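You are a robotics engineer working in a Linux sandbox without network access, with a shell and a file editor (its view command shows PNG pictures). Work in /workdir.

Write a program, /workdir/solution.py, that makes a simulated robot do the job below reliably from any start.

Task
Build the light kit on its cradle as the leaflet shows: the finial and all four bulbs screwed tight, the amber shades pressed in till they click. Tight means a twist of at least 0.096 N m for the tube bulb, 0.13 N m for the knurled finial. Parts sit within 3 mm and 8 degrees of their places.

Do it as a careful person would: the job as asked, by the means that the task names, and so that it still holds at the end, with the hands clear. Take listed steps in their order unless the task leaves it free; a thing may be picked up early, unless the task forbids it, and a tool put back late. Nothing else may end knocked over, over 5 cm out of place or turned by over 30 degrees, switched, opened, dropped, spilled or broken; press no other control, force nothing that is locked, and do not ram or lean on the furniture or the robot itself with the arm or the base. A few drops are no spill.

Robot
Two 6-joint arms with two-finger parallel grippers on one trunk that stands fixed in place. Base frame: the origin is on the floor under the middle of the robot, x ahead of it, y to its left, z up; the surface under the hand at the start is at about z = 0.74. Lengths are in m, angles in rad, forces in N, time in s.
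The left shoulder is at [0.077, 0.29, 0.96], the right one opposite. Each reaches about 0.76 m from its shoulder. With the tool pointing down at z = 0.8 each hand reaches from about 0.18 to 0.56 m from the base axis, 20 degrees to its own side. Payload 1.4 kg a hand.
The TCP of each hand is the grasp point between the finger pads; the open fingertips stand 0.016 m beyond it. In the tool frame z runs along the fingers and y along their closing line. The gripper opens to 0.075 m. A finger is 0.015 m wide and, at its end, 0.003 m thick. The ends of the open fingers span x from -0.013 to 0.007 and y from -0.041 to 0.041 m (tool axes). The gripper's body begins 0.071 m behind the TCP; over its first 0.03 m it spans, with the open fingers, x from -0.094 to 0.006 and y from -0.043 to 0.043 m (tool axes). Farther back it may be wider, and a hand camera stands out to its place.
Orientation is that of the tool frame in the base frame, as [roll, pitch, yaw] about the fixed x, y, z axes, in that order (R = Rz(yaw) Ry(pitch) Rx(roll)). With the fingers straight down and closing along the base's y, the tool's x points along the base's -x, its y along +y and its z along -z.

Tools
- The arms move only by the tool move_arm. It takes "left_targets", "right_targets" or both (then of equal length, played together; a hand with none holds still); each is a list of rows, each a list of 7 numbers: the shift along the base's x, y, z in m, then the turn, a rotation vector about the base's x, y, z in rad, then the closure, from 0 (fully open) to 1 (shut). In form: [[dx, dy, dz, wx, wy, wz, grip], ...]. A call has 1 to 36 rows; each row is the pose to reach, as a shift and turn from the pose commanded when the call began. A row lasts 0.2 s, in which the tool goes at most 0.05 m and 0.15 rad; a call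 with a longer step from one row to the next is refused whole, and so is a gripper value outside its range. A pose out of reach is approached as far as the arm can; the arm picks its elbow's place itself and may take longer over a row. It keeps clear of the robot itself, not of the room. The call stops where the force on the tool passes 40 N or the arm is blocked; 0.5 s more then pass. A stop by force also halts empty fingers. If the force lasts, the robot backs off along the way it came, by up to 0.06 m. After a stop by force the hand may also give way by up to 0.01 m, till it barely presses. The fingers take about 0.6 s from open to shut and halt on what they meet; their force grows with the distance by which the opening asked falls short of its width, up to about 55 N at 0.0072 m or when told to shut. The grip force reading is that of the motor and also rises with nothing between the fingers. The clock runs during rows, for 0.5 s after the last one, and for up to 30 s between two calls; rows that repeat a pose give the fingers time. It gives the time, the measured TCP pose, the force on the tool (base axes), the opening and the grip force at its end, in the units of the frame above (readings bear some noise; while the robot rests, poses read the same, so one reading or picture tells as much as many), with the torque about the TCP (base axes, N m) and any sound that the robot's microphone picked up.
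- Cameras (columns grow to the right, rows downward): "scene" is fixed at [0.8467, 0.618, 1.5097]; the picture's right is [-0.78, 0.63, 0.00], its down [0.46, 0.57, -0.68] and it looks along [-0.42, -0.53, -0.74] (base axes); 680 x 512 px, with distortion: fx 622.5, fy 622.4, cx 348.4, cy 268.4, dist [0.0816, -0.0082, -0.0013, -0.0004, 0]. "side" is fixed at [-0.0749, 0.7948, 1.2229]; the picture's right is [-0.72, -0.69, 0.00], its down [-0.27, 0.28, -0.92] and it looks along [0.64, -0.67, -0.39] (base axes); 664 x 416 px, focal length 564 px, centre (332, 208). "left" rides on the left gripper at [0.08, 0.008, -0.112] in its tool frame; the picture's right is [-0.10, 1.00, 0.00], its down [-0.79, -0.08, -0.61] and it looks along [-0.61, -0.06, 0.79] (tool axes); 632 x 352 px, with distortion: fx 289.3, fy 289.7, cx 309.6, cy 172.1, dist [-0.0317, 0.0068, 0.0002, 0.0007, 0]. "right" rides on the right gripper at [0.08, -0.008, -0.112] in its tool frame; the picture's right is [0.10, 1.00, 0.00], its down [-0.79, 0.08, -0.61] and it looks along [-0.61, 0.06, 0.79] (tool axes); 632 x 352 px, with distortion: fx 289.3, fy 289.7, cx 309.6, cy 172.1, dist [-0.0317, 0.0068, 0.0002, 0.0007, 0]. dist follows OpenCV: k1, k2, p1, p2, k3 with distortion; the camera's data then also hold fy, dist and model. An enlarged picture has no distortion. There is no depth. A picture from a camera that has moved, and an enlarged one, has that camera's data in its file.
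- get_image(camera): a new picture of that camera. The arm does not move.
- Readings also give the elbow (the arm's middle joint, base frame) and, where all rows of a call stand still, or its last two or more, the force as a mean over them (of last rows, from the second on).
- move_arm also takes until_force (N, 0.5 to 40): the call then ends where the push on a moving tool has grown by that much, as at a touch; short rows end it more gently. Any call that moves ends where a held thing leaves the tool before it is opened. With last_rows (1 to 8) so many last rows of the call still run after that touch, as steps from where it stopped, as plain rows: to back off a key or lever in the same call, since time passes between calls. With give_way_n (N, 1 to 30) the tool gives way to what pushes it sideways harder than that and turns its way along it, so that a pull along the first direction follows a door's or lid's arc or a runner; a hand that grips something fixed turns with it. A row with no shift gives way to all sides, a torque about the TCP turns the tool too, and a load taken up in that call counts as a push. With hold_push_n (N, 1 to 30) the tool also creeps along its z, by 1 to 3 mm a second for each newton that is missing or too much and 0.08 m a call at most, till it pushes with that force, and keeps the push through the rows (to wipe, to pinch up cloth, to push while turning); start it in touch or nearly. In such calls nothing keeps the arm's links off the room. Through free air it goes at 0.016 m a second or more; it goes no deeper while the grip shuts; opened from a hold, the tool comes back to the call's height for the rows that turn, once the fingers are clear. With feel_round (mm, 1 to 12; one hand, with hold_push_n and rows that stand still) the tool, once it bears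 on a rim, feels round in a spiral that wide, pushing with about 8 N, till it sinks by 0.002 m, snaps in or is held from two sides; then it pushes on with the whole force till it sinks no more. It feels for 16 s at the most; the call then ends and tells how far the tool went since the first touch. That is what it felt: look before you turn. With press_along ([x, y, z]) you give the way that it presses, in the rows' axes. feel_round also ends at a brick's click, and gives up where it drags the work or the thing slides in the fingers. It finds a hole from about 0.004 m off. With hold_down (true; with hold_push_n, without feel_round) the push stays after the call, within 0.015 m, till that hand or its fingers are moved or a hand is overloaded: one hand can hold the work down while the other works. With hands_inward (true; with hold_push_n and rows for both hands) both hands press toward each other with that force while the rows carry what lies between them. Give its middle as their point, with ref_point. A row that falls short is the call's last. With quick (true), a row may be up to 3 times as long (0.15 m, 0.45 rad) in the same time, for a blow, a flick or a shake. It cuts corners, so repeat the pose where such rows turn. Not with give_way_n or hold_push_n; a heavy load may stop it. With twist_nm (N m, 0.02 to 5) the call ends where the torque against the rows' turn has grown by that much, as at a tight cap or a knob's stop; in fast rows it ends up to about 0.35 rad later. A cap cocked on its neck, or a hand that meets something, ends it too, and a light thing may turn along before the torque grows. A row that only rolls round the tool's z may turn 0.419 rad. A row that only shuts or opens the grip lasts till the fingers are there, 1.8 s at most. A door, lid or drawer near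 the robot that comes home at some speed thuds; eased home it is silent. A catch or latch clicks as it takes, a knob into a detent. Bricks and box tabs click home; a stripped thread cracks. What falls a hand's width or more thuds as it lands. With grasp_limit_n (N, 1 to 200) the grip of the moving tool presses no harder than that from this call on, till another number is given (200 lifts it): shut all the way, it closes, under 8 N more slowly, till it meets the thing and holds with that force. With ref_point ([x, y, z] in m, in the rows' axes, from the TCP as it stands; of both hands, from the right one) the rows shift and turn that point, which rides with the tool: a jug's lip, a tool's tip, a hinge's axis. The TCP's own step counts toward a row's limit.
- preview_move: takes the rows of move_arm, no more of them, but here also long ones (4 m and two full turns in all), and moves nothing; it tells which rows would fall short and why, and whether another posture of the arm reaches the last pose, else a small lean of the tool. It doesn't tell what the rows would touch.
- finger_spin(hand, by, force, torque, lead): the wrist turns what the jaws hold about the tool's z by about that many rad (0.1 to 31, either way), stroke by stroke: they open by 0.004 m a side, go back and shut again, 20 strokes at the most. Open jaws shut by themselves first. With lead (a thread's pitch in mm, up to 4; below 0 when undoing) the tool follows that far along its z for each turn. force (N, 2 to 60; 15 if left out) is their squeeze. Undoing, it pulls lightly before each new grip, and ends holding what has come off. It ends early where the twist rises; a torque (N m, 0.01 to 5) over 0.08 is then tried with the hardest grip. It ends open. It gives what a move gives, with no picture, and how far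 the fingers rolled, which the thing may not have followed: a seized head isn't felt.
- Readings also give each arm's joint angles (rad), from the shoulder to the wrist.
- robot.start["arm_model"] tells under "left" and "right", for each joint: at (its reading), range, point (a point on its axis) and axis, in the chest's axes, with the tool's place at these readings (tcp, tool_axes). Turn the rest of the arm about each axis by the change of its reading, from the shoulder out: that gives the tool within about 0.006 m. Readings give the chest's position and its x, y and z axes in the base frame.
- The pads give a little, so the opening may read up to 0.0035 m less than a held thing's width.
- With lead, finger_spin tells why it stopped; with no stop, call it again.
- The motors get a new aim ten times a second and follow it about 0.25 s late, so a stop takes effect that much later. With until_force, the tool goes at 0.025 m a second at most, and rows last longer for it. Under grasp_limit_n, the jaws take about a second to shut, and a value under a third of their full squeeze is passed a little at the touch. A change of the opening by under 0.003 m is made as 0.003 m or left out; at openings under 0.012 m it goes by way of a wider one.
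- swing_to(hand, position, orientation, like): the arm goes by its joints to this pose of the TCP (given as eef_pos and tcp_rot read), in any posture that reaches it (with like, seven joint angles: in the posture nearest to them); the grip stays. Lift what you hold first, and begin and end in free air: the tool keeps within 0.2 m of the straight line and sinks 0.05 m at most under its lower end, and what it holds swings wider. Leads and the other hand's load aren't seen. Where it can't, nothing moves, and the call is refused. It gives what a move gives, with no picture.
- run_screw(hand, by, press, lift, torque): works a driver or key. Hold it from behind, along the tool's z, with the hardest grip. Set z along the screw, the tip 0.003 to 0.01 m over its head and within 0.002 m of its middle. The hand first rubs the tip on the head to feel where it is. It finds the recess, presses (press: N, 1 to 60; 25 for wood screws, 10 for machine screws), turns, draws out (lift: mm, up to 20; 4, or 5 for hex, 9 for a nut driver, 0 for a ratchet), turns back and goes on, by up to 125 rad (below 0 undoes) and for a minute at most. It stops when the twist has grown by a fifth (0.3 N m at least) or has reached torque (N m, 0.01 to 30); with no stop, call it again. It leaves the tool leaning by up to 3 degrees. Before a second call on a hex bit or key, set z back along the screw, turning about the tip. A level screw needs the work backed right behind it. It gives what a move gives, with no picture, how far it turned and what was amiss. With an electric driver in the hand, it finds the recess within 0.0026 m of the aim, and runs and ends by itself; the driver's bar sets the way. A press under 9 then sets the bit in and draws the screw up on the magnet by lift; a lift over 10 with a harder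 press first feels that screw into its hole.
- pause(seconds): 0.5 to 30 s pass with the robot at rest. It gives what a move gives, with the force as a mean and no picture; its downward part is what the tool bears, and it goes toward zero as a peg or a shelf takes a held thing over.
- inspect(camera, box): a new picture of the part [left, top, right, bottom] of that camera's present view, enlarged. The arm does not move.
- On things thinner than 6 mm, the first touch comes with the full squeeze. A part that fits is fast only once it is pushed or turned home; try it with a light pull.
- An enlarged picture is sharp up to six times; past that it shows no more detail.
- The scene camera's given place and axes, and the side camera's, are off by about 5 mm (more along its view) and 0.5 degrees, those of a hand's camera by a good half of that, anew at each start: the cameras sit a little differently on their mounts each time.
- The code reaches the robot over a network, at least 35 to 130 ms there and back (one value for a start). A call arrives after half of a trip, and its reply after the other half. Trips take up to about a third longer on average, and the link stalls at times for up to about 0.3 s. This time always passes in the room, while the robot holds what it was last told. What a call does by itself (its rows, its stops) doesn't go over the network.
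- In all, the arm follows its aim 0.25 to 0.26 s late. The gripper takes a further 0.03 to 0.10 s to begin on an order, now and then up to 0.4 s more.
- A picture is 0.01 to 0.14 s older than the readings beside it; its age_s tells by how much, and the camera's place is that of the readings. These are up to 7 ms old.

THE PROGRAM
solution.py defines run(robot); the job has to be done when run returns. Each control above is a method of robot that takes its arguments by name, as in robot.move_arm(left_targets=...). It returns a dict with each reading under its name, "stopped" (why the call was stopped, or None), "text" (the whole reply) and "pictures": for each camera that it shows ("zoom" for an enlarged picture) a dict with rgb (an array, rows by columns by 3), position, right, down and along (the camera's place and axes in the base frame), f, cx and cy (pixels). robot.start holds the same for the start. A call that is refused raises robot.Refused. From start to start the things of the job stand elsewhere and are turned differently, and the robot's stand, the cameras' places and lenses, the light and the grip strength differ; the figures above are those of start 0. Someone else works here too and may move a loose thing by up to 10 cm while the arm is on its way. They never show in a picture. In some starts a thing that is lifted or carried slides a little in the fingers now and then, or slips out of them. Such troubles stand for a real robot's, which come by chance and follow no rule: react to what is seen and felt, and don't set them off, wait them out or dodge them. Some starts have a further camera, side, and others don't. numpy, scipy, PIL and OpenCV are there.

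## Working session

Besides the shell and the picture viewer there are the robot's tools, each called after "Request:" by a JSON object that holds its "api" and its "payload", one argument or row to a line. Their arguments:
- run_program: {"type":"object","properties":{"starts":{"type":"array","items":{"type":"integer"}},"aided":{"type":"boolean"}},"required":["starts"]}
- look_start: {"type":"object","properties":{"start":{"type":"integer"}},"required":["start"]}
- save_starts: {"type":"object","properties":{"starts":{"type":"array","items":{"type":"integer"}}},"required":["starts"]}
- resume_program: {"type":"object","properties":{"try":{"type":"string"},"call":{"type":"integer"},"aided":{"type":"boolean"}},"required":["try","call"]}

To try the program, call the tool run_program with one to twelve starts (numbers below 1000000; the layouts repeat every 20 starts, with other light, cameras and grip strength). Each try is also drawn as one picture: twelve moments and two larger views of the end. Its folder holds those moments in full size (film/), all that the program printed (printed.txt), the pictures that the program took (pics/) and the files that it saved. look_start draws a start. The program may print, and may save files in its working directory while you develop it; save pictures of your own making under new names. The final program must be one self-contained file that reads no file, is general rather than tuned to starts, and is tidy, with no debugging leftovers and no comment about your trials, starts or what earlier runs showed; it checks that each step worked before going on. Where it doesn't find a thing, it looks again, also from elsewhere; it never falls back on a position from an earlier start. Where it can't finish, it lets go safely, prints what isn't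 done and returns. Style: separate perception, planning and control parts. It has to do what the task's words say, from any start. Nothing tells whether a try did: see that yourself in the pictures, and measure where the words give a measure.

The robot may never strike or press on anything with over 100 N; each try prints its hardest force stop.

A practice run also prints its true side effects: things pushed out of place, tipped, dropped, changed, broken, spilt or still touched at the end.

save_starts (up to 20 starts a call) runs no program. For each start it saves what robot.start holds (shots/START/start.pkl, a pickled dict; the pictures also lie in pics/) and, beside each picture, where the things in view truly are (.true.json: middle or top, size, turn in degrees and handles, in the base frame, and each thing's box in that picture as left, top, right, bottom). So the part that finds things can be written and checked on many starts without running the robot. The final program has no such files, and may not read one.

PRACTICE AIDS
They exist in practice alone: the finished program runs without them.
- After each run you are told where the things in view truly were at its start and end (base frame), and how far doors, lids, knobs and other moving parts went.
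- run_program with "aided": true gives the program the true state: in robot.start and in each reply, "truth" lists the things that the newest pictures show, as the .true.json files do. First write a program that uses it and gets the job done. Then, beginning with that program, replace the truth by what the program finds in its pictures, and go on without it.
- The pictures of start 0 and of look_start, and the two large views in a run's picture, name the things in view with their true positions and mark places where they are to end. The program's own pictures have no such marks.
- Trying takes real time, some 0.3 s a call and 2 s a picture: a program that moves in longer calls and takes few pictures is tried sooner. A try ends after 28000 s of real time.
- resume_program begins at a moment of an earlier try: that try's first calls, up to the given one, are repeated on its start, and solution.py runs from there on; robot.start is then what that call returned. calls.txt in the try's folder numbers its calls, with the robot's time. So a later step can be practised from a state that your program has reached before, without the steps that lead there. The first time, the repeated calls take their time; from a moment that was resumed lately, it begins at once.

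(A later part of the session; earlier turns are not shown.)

Request:
{"api": "run_program", "payload": {
  "starts": [80,81,82,83,84,85,86,87,88,89,90,91]
}}

```text
start 80: the program ran to its end; ended at 1630 s after 1143 calls; force stops 0; side effects: none; picture: runs/032_start80/film.png
truly, at the start (base frame, m): shade cup middle [0.593, -0.02, 0.755], turned -90.0 degrees; socket sleeve middle [0.413, 0.47, 0.766], turned -90.0 degrees; shade cup middle [0.593, -0.11, 0.755], turned -90.0 degrees; socket sleeve middle [0.413, 0.412, 0.766], turned -90.0 degrees; shade cup middle [0.503, -0.02, 0.755], turned -90.0 degrees; socket sleeve middle [0.413, 0.354, 0.766], turned -90.0 degrees; shade cup middle [0.503, -0.11, 0.755], turned -90.0 degrees; socket sleeve middle [0.413, 0.296, 0.766], turned -90.0 degrees; center cap middle [0.383, 0.16, 0.756], turned -90.0 degrees; finial neck middle [0.383, 0.228, 0.76], turned -90.0 degrees; tube bulb middle [0.413, 0.035, 0.79], turned 90.0 degrees; amber shade middle [0.593, 0.43, 0.799], turned 90.0 degrees; tube bulb middle [0.413, -0.028, 0.79], turned 90.0 degrees; amber shade middle [0.593, 0.335, 0.799], turned 90.0 degrees; tube bulb middle [0.413, -0.091, 0.79], turned 90.0 degrees; amber shade middle [0.498, 0.43, 0.799], turned 90.0 degrees
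truly, at the end (base frame, m): shade cup middle [0.45, 0.235, 0.801], turned -16.0 degrees; socket sleeve middle [0.597, 0.085, 0.815], turned -135.0 degrees; shade cup middle [0.449, 0.086, 0.801], turned -61.0 degrees; socket sleeve middle [0.598, 0.233, 0.815], turned -110.0 degrees; shade cup middle [0.598, 0.085, 0.801], turned -99.0 degrees; socket sleeve middle [0.45, 0.235, 0.815], turned -89.0 degrees; shade cup middle [0.599, 0.233, 0.801], turned 15.0 degrees; socket sleeve middle [0.449, 0.086, 0.815], turned -139.0 degrees; center cap middle [0.523, 0.159, 0.808], turned -81.0 degrees; finial neck middle [0.524, 0.159, 0.826], turned -92.0 degrees; tube bulb middle [0.45, 0.235, 0.856], turned -90.0 degrees; amber shade middle [0.599, 0.233, 0.848], turned 50.0 degrees; tube bulb middle [0.449, 0.086, 0.856], turned -145.0 degrees; amber shade middle [0.449, 0.086, 0.848], turned 55.0 degrees; tube bulb middle [0.598, 0.234, 0.856], turned -170.0 degrees; amber shade middle [0.598, 0.085, 0.848], turned 59.0 degrees
1143 calls 1630 s; 19 done;  the finial isn't where it should be; The light kit is built.

start 81: the program ran to its end; ended at 1533 s after 1138 calls; force stops 0; side effects: none; picture: runs/032_start81/film.png
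truly, at the start (base frame, m): shade cup middle [0.593, -0.02, 0.755], turned -90.0 degrees; socket sleeve middle [0.413, 0.47, 0.766], turned -90.0 degrees; shade cup middle [0.593, -0.11, 0.755], turned -90.0 degrees; socket sleeve middle [0.413, 0.412, 0.766], turned -90.0 degrees; shade cup middle [0.503, -0.02, 0.755], turned -90.0 degrees; socket sleeve middle [0.413, 0.354, 0.766], turned -90.0 degrees; shade cup middle [0.503, -0.11, 0.755], turned -90.0 degrees; socket sleeve middle [0.413, 0.296, 0.766], turned -90.0 degrees; center cap middle [0.383, 0.16, 0.756], turned -90.0 degrees; finial neck middle [0.383, 0.228, 0.76], turned -90.0 degrees; tube bulb middle [0.413, 0.035, 0.79], turned 90.0 degrees; amber shade middle [0.593, 0.43, 0.799], turned 90.0 degrees; tube bulb middle [0.413, -0.028, 0.79], turned 90.0 degrees; amber shade middle [0.593, 0.335, 0.799], turned 90.0 degrees; tube bulb middle [0.413, -0.091, 0.79], turned 90.0 degrees; amber shade middle [0.498, 0.43, 0.799], turned 90.0 degrees
truly, at the end (base frame, m): shade cup middle [0.449, 0.234, 0.801], turned -83.0 degrees; socket sleeve middle [0.597, 0.087, 0.815], turned -137.0 degrees; shade cup middle [0.449, 0.086, 0.801], turned -65.0 degrees; socket sleeve middle [0.597, 0.234, 0.815], turned -114.0 degrees; shade cup middle [0.598, 0.087, 0.801], turned -101.0 degrees; socket sleeve middle [0.449, 0.234, 0.815], turned -87.0 degrees; shade cup middle [0.597, 0.235, 0.801], turned 14.0 degrees; socket sleeve middle [0.448, 0.086, 0.815], turned -142.0 degrees; center cap middle [0.523, 0.161, 0.808], turned -85.0 degrees; finial neck middle [0.522, 0.161, 0.826], turned -95.0 degrees; tube bulb middle [0.448, 0.234, 0.856], turned -89.0 degrees; amber shade middle [0.597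, 0.235, 0.848], turned 55.0 degrees; tube bulb middle [0.448, 0.086, 0.856], turned -145.0 degrees; amber shade middle [0.449, 0.234, 0.848], turned 105.0 degrees; tube bulb middle [0.596, 0.235, 0.856], turned -169.0 degrees; amber shade middle [0.598, 0.087, 0.848], turned 59.0 degrees
1138 calls 1533 s; 19 done;  the finial isn't where it should be; The light kit is built.

start 82: the program ran to its end; ended at 1552 s after 1136 calls; force stops 0; side effects: none; picture: runs/032_start82/film.png
truly, at the start (base frame, m): shade cup middle [0.593, -0.02, 0.755], turned -90.0 degrees; socket sleeve middle [0.413, 0.47, 0.766], turned -90.0 degrees; shade cup middle [0.593, -0.11, 0.755], turned -90.0 degrees; socket sleeve middle [0.413, 0.412, 0.766], turned -90.0 degrees; shade cup middle [0.503, -0.02, 0.755], turned -90.0 degrees; socket sleeve middle [0.413, 0.354, 0.766], turned -90.0 degrees; shade cup middle [0.503, -0.11, 0.755], turned -90.0 degrees; socket sleeve middle [0.413, 0.296, 0.766], turned -90.0 degrees; center cap middle [0.383, 0.16, 0.756], turned -90.0 degrees; finial neck middle [0.383, 0.228, 0.76], turned -90.0 degrees; tube bulb middle [0.413, 0.035, 0.79], turned 90.0 degrees; amber shade middle [0.593, 0.43, 0.799], turned 90.0 degrees; tube bulb middle [0.413, -0.028, 0.79], turned 90.0 degrees; amber shade middle [0.593, 0.335, 0.799], turned 90.0 degrees; tube bulb middle [0.413, -0.091, 0.79], turned 90.0 degrees; amber shade middle [0.498, 0.43, 0.799], turned 90.0 degrees
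truly, at the end (base frame, m): shade cup middle [0.449, 0.235, 0.801], turned -85.0 degrees; socket sleeve middle [0.597, 0.087, 0.815], turned -135.0 degrees; shade cup middle [0.449, 0.087, 0.801], turned -59.0 degrees; socket sleeve middle [0.598, 0.235, 0.815], turned -121.0 degrees; shade cup middle [0.598, 0.235, 0.801], turned -10.0 degrees; socket sleeve middle [0.449, 0.235, 0.815], turned -90.0 degrees; shade cup middle [0.597, 0.086, 0.801], turned -30.0 degrees; socket sleeve middle [0.449, 0.088, 0.815], turned -140.0 degrees; center cap middle [0.523, 0.161, 0.808], turned -80.0 degrees; finial neck middle [0.523, 0.162, 0.826], turned -99.0 degrees; tube bulb middle [0.449, 0.236, 0.856], turned -94.0 degrees; amber shade middle [0.597, 0.086, 0.848], turned 95.0 degrees; tube bulb middle [0.448, 0.087, 0.856], turned -146.0 degrees; amber shade middle [0.449, 0.087, 0.848], turned 55.0 degrees; tube bulb middle [0.597, 0.235, 0.856], turned -169.0 degrees; amber shade middle [0.598, 0.235, 0.848], turned 45.0 degrees
1136 calls 1552 s; 19 done; The light kit is built.

start 83: the program ran to its end; ended at 1621 s after 1259 calls; force stops 0; side effects: none; picture: runs/032_start83/film.png
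truly, at the start (base frame, m): shade cup middle [0.593, -0.02, 0.755], turned -90.0 degrees; socket sleeve middle [0.413, 0.47, 0.766], turned -90.0 degrees; shade cup middle [0.593, -0.11, 0.755], turned -90.0 degrees; socket sleeve middle [0.413, 0.412, 0.766], turned -90.0 degrees; shade cup middle [0.503, -0.02, 0.755], turned -90.0 degrees; socket sleeve middle [0.413, 0.354, 0.766], turned -90.0 degrees; shade cup middle [0.503, -0.11, 0.755], turned -90.0 degrees; socket sleeve middle [0.413, 0.296, 0.766], turned -90.0 degrees; center cap middle [0.383, 0.16, 0.756], turned -90.0 degrees; finial neck middle [0.383, 0.228, 0.76], turned -90.0 degrees; tube bulb middle [0.413, 0.035, 0.79], turned 90.0 degrees; amber shade middle [0.593, 0.43, 0.799], turned 90.0 degrees; tube bulb middle [0.413, -0.028, 0.79], turned 90.0 degrees; amber shade middle [0.593, 0.335, 0.799], turned 90.0 degrees; tube bulb middle [0.413, -0.091, 0.79], turned 90.0 degrees; amber shade middle [0.498, 0.43, 0.799], turned 90.0 degrees
truly, at the end (base frame, m): shade cup middle [0.449, 0.235, 0.801], turned -15.0 degrees; socket sleeve middle [0.596, 0.086, 0.815], turned -135.0 degrees; shade cup middle [0.448, 0.087, 0.801], turned -67.0 degrees; socket sleeve middle [0.597, 0.235, 0.815], turned -110.0 degrees; shade cup middle [0.597, 0.086, 0.801], turned -100.0 degrees; socket sleeve middle [0.448, 0.235, 0.815], turned -90.0 degrees; shade cup middle [0.597, 0.235, 0.801], turned 8.0 degrees; socket sleeve middle [0.449, 0.086, 0.815], turned -140.0 degrees; center cap middle [0.523, 0.16, 0.808], turned -80.0 degrees; finial neck middle [0.522, 0.16, 0.826], turned -94.0 degrees; tube bulb middle [0.448, 0.235, 0.856], turned -81.0 degrees; amber shade middle [0.597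, 0.235, 0.848], turned 57.0 degrees; tube bulb middle [0.448, 0.086, 0.856], turned -166.0 degrees; amber shade middle [0.449, 0.235, 0.848], turned 105.0 degrees; tube bulb middle [0.596, 0.235, 0.856], turned -175.0 degrees; amber shade middle [0.597, 0.086, 0.848], turned 60.0 degrees
1259 calls 1620 s; 19 done; The light kit is built.

start 84: the program ran to its end; ended at 1680 s after 1256 calls; force stops 0; side effects: none; picture: runs/032_start84/film.png
truly, at the start (base frame, m): shade cup middle [0.593, -0.02, 0.755], turned -90.0 degrees; socket sleeve middle [0.413, 0.47, 0.766], turned -90.0 degrees; shade cup middle [0.593, -0.11, 0.755], turned -90.0 degrees; socket sleeve middle [0.413, 0.412, 0.766], turned -90.0 degrees; shade cup middle [0.503, -0.02, 0.755], turned -90.0 degrees; socket sleeve middle [0.413, 0.354, 0.766], turned -90.0 degrees; shade cup middle [0.503, -0.11, 0.755], turned -90.0 degrees; socket sleeve middle [0.413, 0.296, 0.766], turned -90.0 degrees; center cap middle [0.383, 0.16, 0.756], turned -90.0 degrees; finial neck middle [0.383, 0.228, 0.76], turned -90.0 degrees; tube bulb middle [0.413, 0.035, 0.79], turned 90.0 degrees; amber shade middle [0.593, 0.43, 0.799], turned 90.0 degrees; tube bulb middle [0.413, -0.028, 0.79], turned 90.0 degrees; amber shade middle [0.593, 0.335, 0.799], turned 90.0 degrees; tube bulb middle [0.413, -0.091, 0.79], turned 90.0 degrees; amber shade middle [0.498, 0.43, 0.799], turned 90.0 degrees
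truly, at the end (base frame, m): shade cup middle [0.448, 0.234, 0.801], turned -16.0 degrees; socket sleeve middle [0.597, 0.087, 0.815], turned -138.0 degrees; shade cup middle [0.449, 0.086, 0.801], turned -76.0 degrees; socket sleeve middle [0.596, 0.235, 0.815], turned -115.0 degrees; shade cup middle [0.597, 0.086, 0.801], turned -103.0 degrees; socket sleeve middle [0.448, 0.235, 0.815], turned -89.0 degrees; shade cup middle [0.596, 0.234, 0.801], turned 15.0 degrees; socket sleeve middle [0.448, 0.086, 0.815], turned -140.0 degrees; center cap middle [0.521, 0.16, 0.808], turned -83.0 degrees; finial neck middle [0.522, 0.16, 0.826], turned -76.0 degrees; tube bulb middle [0.448, 0.235, 0.856], turned -88.0 degrees; amber shade middle [0.596, 0.234, 0.848], turned 50.0 degrees; tube bulb middle [0.448, 0.086, 0.856], turned -139.0 degrees; amber shade middle [0.449, 0.086, 0.848], turned 50.0 degrees; tube bulb middle [0.596, 0.235, 0.856], turned -164.0 degrees; amber shade middle [0.597, 0.086, 0.848], turned 60.0 degrees
1256 calls 1680 s; 19 done;  the neck left the fingers;  the cup left the fingers;  the bulb slid in the fingers; The light kit is built.

start 85: the program ran to its end; ended at 1528 s after 1149 calls; force stops 0; side effects: none; picture: runs/032_start85/film.png
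truly, at the start (base frame, m): shade cup middle [0.593, -0.02, 0.755], turned -90.0 degrees; socket sleeve middle [0.413, 0.47, 0.766], turned -90.0 degrees; shade cup middle [0.593, -0.11, 0.755], turned -90.0 degrees; socket sleeve middle [0.413, 0.412, 0.766], turned -90.0 degrees; shade cup middle [0.503, -0.02, 0.755], turned -90.0 degrees; socket sleeve middle [0.413, 0.354, 0.766], turned -90.0 degrees; shade cup middle [0.503, -0.11, 0.755], turned -90.0 degrees; socket sleeve middle [0.413, 0.296, 0.766], turned -90.0 degrees; center cap middle [0.383, 0.16, 0.756], turned -90.0 degrees; finial neck middle [0.383, 0.228, 0.76], turned -90.0 degrees; tube bulb middle [0.413, 0.035, 0.79], turned 90.0 degrees; amber shade middle [0.593, 0.43, 0.799], turned 90.0 degrees; tube bulb middle [0.413, -0.028, 0.79], turned 90.0 degrees; amber shade middle [0.593, 0.335, 0.799], turned 90.0 degrees; tube bulb middle [0.413, -0.091, 0.79], turned 90.0 degrees; amber shade middle [0.498, 0.43, 0.799], turned 90.0 degrees
truly, at the end (base frame, m): shade cup middle [0.449, 0.234, 0.801], turned -15.0 degrees; socket sleeve middle [0.596, 0.086, 0.815], turned -135.0 degrees; shade cup middle [0.449, 0.086, 0.801], turned -63.0 degrees; socket sleeve middle [0.597, 0.234, 0.815], turned -116.0 degrees; shade cup middle [0.596, 0.086, 0.801], turned -100.0 degrees; socket sleeve middle [0.449, 0.234, 0.815], turned -95.0 degrees; shade cup middle [0.597, 0.234, 0.801], turned 17.0 degrees; socket sleeve middle [0.448, 0.086, 0.815], turned -140.0 degrees; center cap middle [0.522, 0.16, 0.808], turned -80.0 degrees; finial neck middle [0.523, 0.161, 0.826], turned -101.0 degrees; tube bulb middle [0.449, 0.235, 0.856], turned -90.0 degrees; amber shade middle [0.597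, 0.234, 0.848], turned 53.0 degrees; tube bulb middle [0.448, 0.086, 0.856], turned -145.0 degrees; amber shade middle [0.449, 0.234, 0.848], turned 78.0 degrees; tube bulb middle [0.597, 0.234, 0.856], turned -168.0 degrees; amber shade middle [0.596, 0.086, 0.848], turned 59.0 degrees
1149 calls 1528 s; 19 done;  the shade slid in the fingers; The light kit is built.

start 86: the program ran to its end; ended at 1569 s after 1155 calls; force stops 0; side effects: none; picture: runs/032_start86/film.png
truly, at the start (base frame, m): shade cup middle [0.593, -0.02, 0.755], turned -90.0 degrees; socket sleeve middle [0.413, 0.47, 0.766], turned -90.0 degrees; shade cup middle [0.593, -0.11, 0.755], turned -90.0 degrees; socket sleeve middle [0.413, 0.412, 0.766], turned -90.0 degrees; shade cup middle [0.503, -0.02, 0.755], turned -90.0 degrees; socket sleeve middle [0.413, 0.354, 0.766], turned -90.0 degrees; shade cup middle [0.503, -0.11, 0.755], turned -90.0 degrees; socket sleeve middle [0.413, 0.296, 0.766], turned -90.0 degrees; center cap middle [0.383, 0.16, 0.756], turned -90.0 degrees; finial neck middle [0.383, 0.228, 0.76], turned -90.0 degrees; tube bulb middle [0.413, 0.035, 0.79], turned 90.0 degrees; amber shade middle [0.593, 0.43, 0.799], turned 90.0 degrees; tube bulb middle [0.413, -0.028, 0.79], turned 90.0 degrees; amber shade middle [0.593, 0.335, 0.799], turned 90.0 degrees; tube bulb middle [0.413, -0.091, 0.79], turned 90.0 degrees; amber shade middle [0.498, 0.43, 0.799], turned 90.0 degrees
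truly, at the end (base frame, m): shade cup middle [0.451, 0.235, 0.801], turned -20.0 degrees; socket sleeve middle [0.597, 0.085, 0.815], turned -136.0 degrees; shade cup middle [0.45, 0.087, 0.801], turned -75.0 degrees; socket sleeve middle [0.598, 0.234, 0.815], turned -111.0 degrees; shade cup middle [0.598, 0.085, 0.801], turned -102.0 degrees; socket sleeve middle [0.451, 0.235, 0.815], turned -90.0 degrees; shade cup middle [0.599, 0.234, 0.801], turned 19.0 degrees; socket sleeve middle [0.449, 0.086, 0.815], turned -140.0 degrees; center cap middle [0.524, 0.16, 0.808], turned -81.0 degrees; finial neck middle [0.524, 0.16, 0.826], turned -89.0 degrees; tube bulb middle [0.45, 0.235, 0.856], turned -88.0 degrees; amber shade middle [0.599, 0.234, 0.848], turned 55.0 degrees; tube bulb middle [0.449, 0.087, 0.856], turned -149.0 degrees; amber shade middle [0.451, 0.235, 0.848], turned 75.0 degrees; tube bulb middle [0.598, 0.234, 0.856], turned -174.0 degrees; amber shade middle [0.598, 0.085, 0.848], turned 59.0 degrees
1155 calls 1569 s; 19 done; The light kit is built.

start 87: the program ran to its end; ended at 1638 s after 1204 calls; force stops 0; side effects: none; picture: runs/032_start87/film.png
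truly, at the start (base frame, m): shade cup middle [0.593, -0.02, 0.755], turned -90.0 degrees; socket sleeve middle [0.413, 0.47, 0.766], turned -90.0 degrees; shade cup middle [0.593, -0.11, 0.755], turned -90.0 degrees; socket sleeve middle [0.413, 0.412, 0.766], turned -90.0 degrees; shade cup middle [0.503, -0.02, 0.755], turned -90.0 degrees; socket sleeve middle [0.413, 0.354, 0.766], turned -90.0 degrees; shade cup middle [0.503, -0.11, 0.755], turned -90.0 degrees; socket sleeve middle [0.413, 0.296, 0.766], turned -90.0 degrees; center cap middle [0.383, 0.16, 0.756], turned -90.0 degrees; finial neck middle [0.383, 0.228, 0.76], turned -90.0 degrees; tube bulb middle [0.413, 0.035, 0.79], turned 90.0 degrees; amber shade middle [0.593, 0.43, 0.799], turned 90.0 degrees; tube bulb middle [0.413, -0.028, 0.79], turned 90.0 degrees; amber shade middle [0.593, 0.335, 0.799], turned 90.0 degrees; tube bulb middle [0.413, -0.091, 0.79], turned 90.0 degrees; amber shade middle [0.498, 0.43, 0.799], turned 90.0 degrees
truly, at the end (base frame, m): shade cup middle [0.45, 0.235, 0.801], turned -20.0 degrees; socket sleeve middle [0.597, 0.086, 0.815], turned -131.0 degrees; shade cup middle [0.449, 0.087, 0.801], turned -64.0 degrees; socket sleeve middle [0.597, 0.234, 0.815], turned -115.0 degrees; shade cup middle [0.598, 0.086, 0.801], turned -100.0 degrees; socket sleeve middle [0.45, 0.235, 0.815], turned -89.0 degrees; shade cup middle [0.598, 0.234, 0.801], turned 13.0 degrees; socket sleeve middle [0.449, 0.086, 0.815], turned -146.0 degrees; center cap middle [0.523, 0.161, 0.808], turned -80.0 degrees; finial neck middle [0.523, 0.161, 0.826], turned -95.0 degrees; tube bulb middle [0.449, 0.235, 0.856], turned -92.0 degrees; amber shade middle [0.598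, 0.234, 0.848], turned 39.0 degrees; tube bulb middle [0.448, 0.087, 0.856], turned -145.0 degrees; amber shade middle [0.45, 0.235, 0.848], turned 75.0 degrees; tube bulb middle [0.597, 0.235, 0.856], turned -169.0 degrees; amber shade middle [0.598, 0.086, 0.848], turned 59.0 degrees
1204 calls 1638 s; 19 done;  the cup left the fingers;  the shade isn't where it should be; The light kit is built.

start 88: the program ran to its end; ended at 1598 s after 1155 calls; force stops 0; side effects: none; picture: runs/032_start88/film.png
truly, at the start (base frame, m): shade cup middle [0.593, -0.02, 0.755], turned -90.0 degrees; socket sleeve middle [0.413, 0.47, 0.766], turned -90.0 degrees; shade cup middle [0.593, -0.11, 0.755], turned -90.0 degrees; socket sleeve middle [0.413, 0.412, 0.766], turned -90.0 degrees; shade cup middle [0.503, -0.02, 0.755], turned -90.0 degrees; socket sleeve middle [0.413, 0.354, 0.766], turned -90.0 degrees; shade cup middle [0.503, -0.11, 0.755], turned -90.0 degrees; socket sleeve middle [0.413, 0.296, 0.766], turned -90.0 degrees; center cap middle [0.383, 0.16, 0.756], turned -90.0 degrees; finial neck middle [0.383, 0.228, 0.76], turned -90.0 degrees; tube bulb middle [0.413, 0.035, 0.79], turned 90.0 degrees; amber shade middle [0.593, 0.43, 0.799], turned 90.0 degrees; tube bulb middle [0.413, -0.028, 0.79], turned 90.0 degrees; amber shade middle [0.593, 0.335, 0.799], turned 90.0 degrees; tube bulb middle [0.413, -0.091, 0.79], turned 90.0 degrees; amber shade middle [0.498, 0.43, 0.799], turned 90.0 degrees
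truly, at the end (base frame, m): shade cup middle [0.45, 0.234, 0.801], turned -15.0 degrees; shade cup middle [0.449, 0.086, 0.801], turned -76.0 degrees; socket sleeve middle [0.598, 0.234, 0.815], turned -110.0 degrees; shade cup middle [0.598, 0.085, 0.801], turned -100.0 degrees; socket sleeve middle [0.45, 0.235, 0.815], turned -89.0 degrees; shade cup middle [0.599, 0.234, 0.801], turned 6.0 degrees; socket sleeve middle [0.449, 0.087, 0.815], turned -144.0 degrees; center cap middle [0.522, 0.16, 0.808], turned -81.0 degrees; finial neck middle [0.523, 0.161, 0.826], turned -99.0 degrees; tube bulb middle [0.449, 0.235, 0.856], turned -80.0 degrees; amber shade middle [0.599, 0.234, 0.848], turned 52.0 degrees; tube bulb middle [0.448, 0.087, 0.856], turned -165.0 degrees; amber shade middle [0.45, 0.234, 0.848], turned 105.0 degrees; tube bulb middle [0.598, 0.234, 0.856], turned -175.0 degrees; amber shade middle [0.598, 0.085, 0.848], turned 55.0 degrees; tube bulb middle [0.597, 0.085, 0.856], turned 135.0 degrees
1155 calls 1598 s; 19 done; The light kit is built.

start 89: the program ran to its end; ended at 1627 s after 1166 calls; force stops 0; side effects: none; picture: runs/032_start89/film.png
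truly, at the start (base frame, m): shade cup middle [0.593, -0.02, 0.755], turned -90.0 degrees; socket sleeve middle [0.413, 0.47, 0.766], turned -90.0 degrees; shade cup middle [0.593, -0.11, 0.755], turned -90.0 degrees; socket sleeve middle [0.413, 0.412, 0.766], turned -90.0 degrees; shade cup middle [0.503, -0.02, 0.755], turned -90.0 degrees; socket sleeve middle [0.413, 0.354, 0.766], turned -90.0 degrees; shade cup middle [0.503, -0.11, 0.755], turned -90.0 degrees; socket sleeve middle [0.413, 0.296, 0.766], turned -90.0 degrees; center cap middle [0.383, 0.16, 0.756], turned -90.0 degrees; finial neck middle [0.383, 0.228, 0.76], turned -90.0 degrees; tube bulb middle [0.413, 0.035, 0.79], turned 90.0 degrees; amber shade middle [0.593, 0.43, 0.799], turned 90.0 degrees; tube bulb middle [0.413, -0.028, 0.79], turned 90.0 degrees; amber shade middle [0.593, 0.335, 0.799], turned 90.0 degrees; tube bulb middle [0.413, -0.091, 0.79], turned 90.0 degrees; amber shade middle [0.498, 0.43, 0.799], turned 90.0 degrees
truly, at the end (base frame, m): shade cup middle [0.598, 0.234, 0.801], turned -50.0 degrees; socket sleeve middle [0.596, 0.086, 0.815], turned -136.0 degrees; shade cup middle [0.449, 0.086, 0.801], turned -65.0 degrees; socket sleeve middle [0.598, 0.234, 0.815], turned -115.0 degrees; shade cup middle [0.449, 0.234, 0.801], turned -48.0 degrees; socket sleeve middle [0.449, 0.234, 0.815], turned -88.0 degrees; shade cup middle [0.597, 0.086, 0.801], turned -26.0 degrees; socket sleeve middle [0.448, 0.086, 0.815], turned -140.0 degrees; center cap middle [0.524, 0.161, 0.808], turned -81.0 degrees; finial neck middle [0.523, 0.16, 0.826], turned -97.0 degrees; tube bulb middle [0.449, 0.235, 0.856], turned -87.0 degrees; amber shade middle [0.598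, 0.234, 0.848], turned 51.0 degrees; tube bulb middle [0.448, 0.086, 0.856], turned -144.0 degrees; amber shade middle [0.449, 0.234, 0.848], turned 74.0 degrees; tube bulb middle [0.597, 0.234, 0.856], turned -170.0 degrees; amber shade middle [0.597, 0.086, 0.848], turned 59.0 degrees
1166 calls 1627 s; 19 done;  the cup left the fingers;  the cup isn't where it should be; The light kit is built.

start 90: the program ran to its end; ended at 1529 s after 1128 calls; force stops 0; side effects: none; picture: runs/032_start90/film.png
truly, at the start (base frame, m): shade cup middle [0.593, -0.02, 0.755], turned -90.0 degrees; socket sleeve middle [0.413, 0.47, 0.766], turned -90.0 degrees; shade cup middle [0.593, -0.11, 0.755], turned -90.0 degrees; socket sleeve middle [0.413, 0.412, 0.766], turned -90.0 degrees; shade cup middle [0.503, -0.02, 0.755], turned -90.0 degrees; socket sleeve middle [0.413, 0.354, 0.766], turned -90.0 degrees; shade cup middle [0.503, -0.11, 0.755], turned -90.0 degrees; socket sleeve middle [0.413, 0.296, 0.766], turned -90.0 degrees; center cap middle [0.383, 0.16, 0.756], turned -90.0 degrees; finial neck middle [0.383, 0.228, 0.76], turned -90.0 degrees; tube bulb middle [0.413, 0.035, 0.79], turned 90.0 degrees; amber shade middle [0.593, 0.43, 0.799], turned 90.0 degrees; tube bulb middle [0.413, -0.028, 0.79], turned 90.0 degrees; amber shade middle [0.593, 0.335, 0.799], turned 90.0 degrees; tube bulb middle [0.413, -0.091, 0.79], turned 90.0 degrees; amber shade middle [0.498, 0.43, 0.799], turned 90.0 degrees
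truly, at the end (base frame, m): shade cup middle [0.449, 0.235, 0.801], turned -86.0 degrees; socket sleeve middle [0.598, 0.085, 0.815], turned -142.0 degrees; shade cup middle [0.448, 0.087, 0.801], turned -62.0 degrees; socket sleeve middle [0.597, 0.234, 0.815], turned -121.0 degrees; shade cup middle [0.598, 0.085, 0.801], turned -103.0 degrees; socket sleeve middle [0.45, 0.234, 0.815], turned -90.0 degrees; shade cup middle [0.597, 0.234, 0.801], turned 15.0 degrees; socket sleeve middle [0.448, 0.086, 0.815], turned -141.0 degrees; center cap middle [0.524, 0.159, 0.808], turned -86.0 degrees; finial neck middle [0.524, 0.16, 0.826], turned -105.0 degrees; tube bulb middle [0.45, 0.235, 0.856], turned -84.0 degrees; amber shade middle [0.598, 0.085, 0.848], turned 95.0 degrees; tube bulb middle [0.449, 0.086, 0.856], turned -150.0 degrees; amber shade middle [0.448, 0.087, 0.848], turned 55.0 degrees; tube bulb middle [0.598, 0.234, 0.856], turned 180.0 degrees; amber shade middle [0.597, 0.234, 0.848], turned 51.0 degrees
1128 calls 1528 s; 19 done; The light kit is built.

start 91: the program ran to its end; ended at 1690 s after 1237 calls; force stops 0; side effects: none; picture: runs/032_start91/film.png
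truly, at the start (base frame, m): shade cup middle [0.593, -0.02, 0.755], turned -90.0 degrees; socket sleeve middle [0.413, 0.47, 0.766], turned -90.0 degrees; shade cup middle [0.593, -0.11, 0.755], turned -90.0 degrees; socket sleeve middle [0.413, 0.412, 0.766], turned -90.0 degrees; shade cup middle [0.503, -0.02, 0.755], turned -90.0 degrees; socket sleeve middle [0.413, 0.354, 0.766], turned -90.0 degrees; shade cup middle [0.503, -0.11, 0.755], turned -90.0 degrees; socket sleeve middle [0.413, 0.296, 0.766], turned -90.0 degrees; center cap middle [0.383, 0.16, 0.756], turned -90.0 degrees; finial neck middle [0.383, 0.228, 0.76], turned -90.0 degrees; tube bulb middle [0.413, 0.035, 0.79], turned 90.0 degrees; amber shade middle [0.593, 0.43, 0.799], turned 90.0 degrees; tube bulb middle [0.413, -0.028, 0.79], turned 90.0 degrees; amber shade middle [0.593, 0.335, 0.799], turned 90.0 degrees; tube bulb middle [0.413, -0.091, 0.79], turned 90.0 degrees; amber shade middle [0.498, 0.43, 0.799], turned 90.0 degrees
truly, at the end (base frame, m): shade cup middle [0.449, 0.087, 0.801], turned -87.0 degrees; socket sleeve middle [0.596, 0.086, 0.815], turned -134.0 degrees; shade cup middle [0.449, 0.234, 0.801], turned -4.0 degrees; socket sleeve middle [0.598, 0.234, 0.815], turned -114.0 degrees; shade cup middle [0.597, 0.085, 0.801], turned -100.0 degrees; socket sleeve middle [0.449, 0.235, 0.815], turned -81.0 degrees; shade cup middle [0.598, 0.235, 0.801], turned 14.0 degrees; socket sleeve middle [0.449, 0.087, 0.815], turned -140.0 degrees; center cap middle [0.523, 0.161, 0.808], turned -86.0 degrees; finial neck middle [0.523, 0.161, 0.826], turned -95.0 degrees; tube bulb middle [0.449, 0.235, 0.856], turned 81.0 degrees; amber shade middle [0.598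, 0.235, 0.848], turned 51.0 degrees; tube bulb middle [0.448, 0.086, 0.856], turned -146.0 degrees; amber shade middle [0.449, 0.234, 0.848], turned 145.0 degrees; tube bulb middle [0.598, 0.234, 0.856], turned -168.0 degrees; amber shade middle [0.597, 0.085, 0.848], turned 55.0 degrees
1237 calls 1690 s; 19 done;  the cup isn't where it should be;  the shade left the fingers; The light kit is built.
```

```bash
cd /workdir && ls runs | tail -5 && wc -l dev/s*.py && ls runs/032
```

```text
032_start87
032_start88
032_start89
032_start90
032_start91
   109 dev/s1_base.py
   190 dev/s2_models.py
   478 dev/s3_vision.py
   534 dev/s4_belief.py
   453 dev/s5_plan.py
   175 dev/s6_control.py
   324 dev/s7_job.py
    10 dev/show.py
    12 dev/sv.py
  2285 totalls: cannot access 'runs/032': No such file or directory
```

```bash
cd /workdir && cat dev/lg.sh && cat dev/build.py
```

```text
#!/bin/bash
# lg.sh RUN : compact log
sed -e 's/ rows \[/ r [/' -e "s/{'until_force': [0-9]*} stopped in row \([0-9]*\).*/UF\1/" -e "s/{'twist_nm': [0-9.]*} stopped in row \([0-9]*\).*/TW\1/" -e 's/  */ /g' -e 's/\[ /[/g' -e 's/0000000000000001//' /workdir/runs/$1/log.txt | grep -v -e checkpoint | cut -c1-${2:-170}
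import glob,sys,re,os
os.chdir(os.path.dirname(os.path.abspath(__file__)))
def build(extra=None,final=False,out='../solution.py'):
    src=''.join(open(f).read() for f in sorted(glob.glob('s[0-9]_*.py')))
    if final: src=''.join(l for l in src.splitlines(True) if not l.rstrip().endswith('# DEV'))
    for e in extra or []: src+='\n\n'+open(e).read()
    open(out,'w').write(src.rstrip()+'\n')
if __name__=='__main__':
    a=sys.argv[1:]
    build(['devkit.py'],out='lib.py')
    if a==['final']: build(final=True)
    elif a: build(['devkit.py']+[x for x in a if x!='dev'])
```

```bash
cd /workdir && for s in 80 81 82 83 84 85 86 87 88 89 90 91; do echo "== $s"; cat runs/032_start$s/printed.txt | cut -c1-150; grep -c -i "reach" runs/032_start$s/log.txt; tail -1 runs/032_start$s/calls.txt | cut -c1-100; done
```

```text
== 80
1143 calls 1630 s; 19 done;  the finial isn't where it should be; The light kit is built.
0
1143 1629.7 s move_arm
== 81
1138 calls 1533 s; 19 done;  the finial isn't where it should be; The light kit is built.
0
1138 1533.2 s move_arm
== 82
1136 calls 1552 s; 19 done; The light kit is built.
0
1136 1551.6 s move_arm
== 83
1259 calls 1620 s; 19 done; The light kit is built.
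0
1259 1620.5 s move_arm
== 84
1256 calls 1680 s; 19 done;  the neck left the fingers;  the cup left the fingers;  the bulb slid in the fingers; The light kit is built.
0
1256 1680.3 s move_arm
== 85
1149 calls 1528 s; 19 done;  the shade slid in the fingers; The light kit is built.
0
1149 1528.2 s move_arm
== 86
1155 calls 1569 s; 19 done; The light kit is built.
0
1155 1569.2 s move_arm
== 87
1204 calls 1638 s; 19 done;  the cup left the fingers;  the shade isn't where it should be; The light kit is built.
0
1204 1638.1 s move_arm
== 88
1155 calls 1598 s; 19 done; The light kit is built.
0
1155 1597.9 s move_arm
== 89
1166 calls 1627 s; 19 done;  the cup left the fingers;  the cup isn't where it should be; The light kit is built.
0
1166 1626.8 s move_arm
== 90
1128 calls 1528 s; 19 done; The light kit is built.
0
1128 1528.5 s move_arm
== 91
1237 calls 1690 s; 19 done;  the cup isn't where it should be;  the shade left the fingers; The light kit is built.
0
1237 1689.5 s move_arm
```

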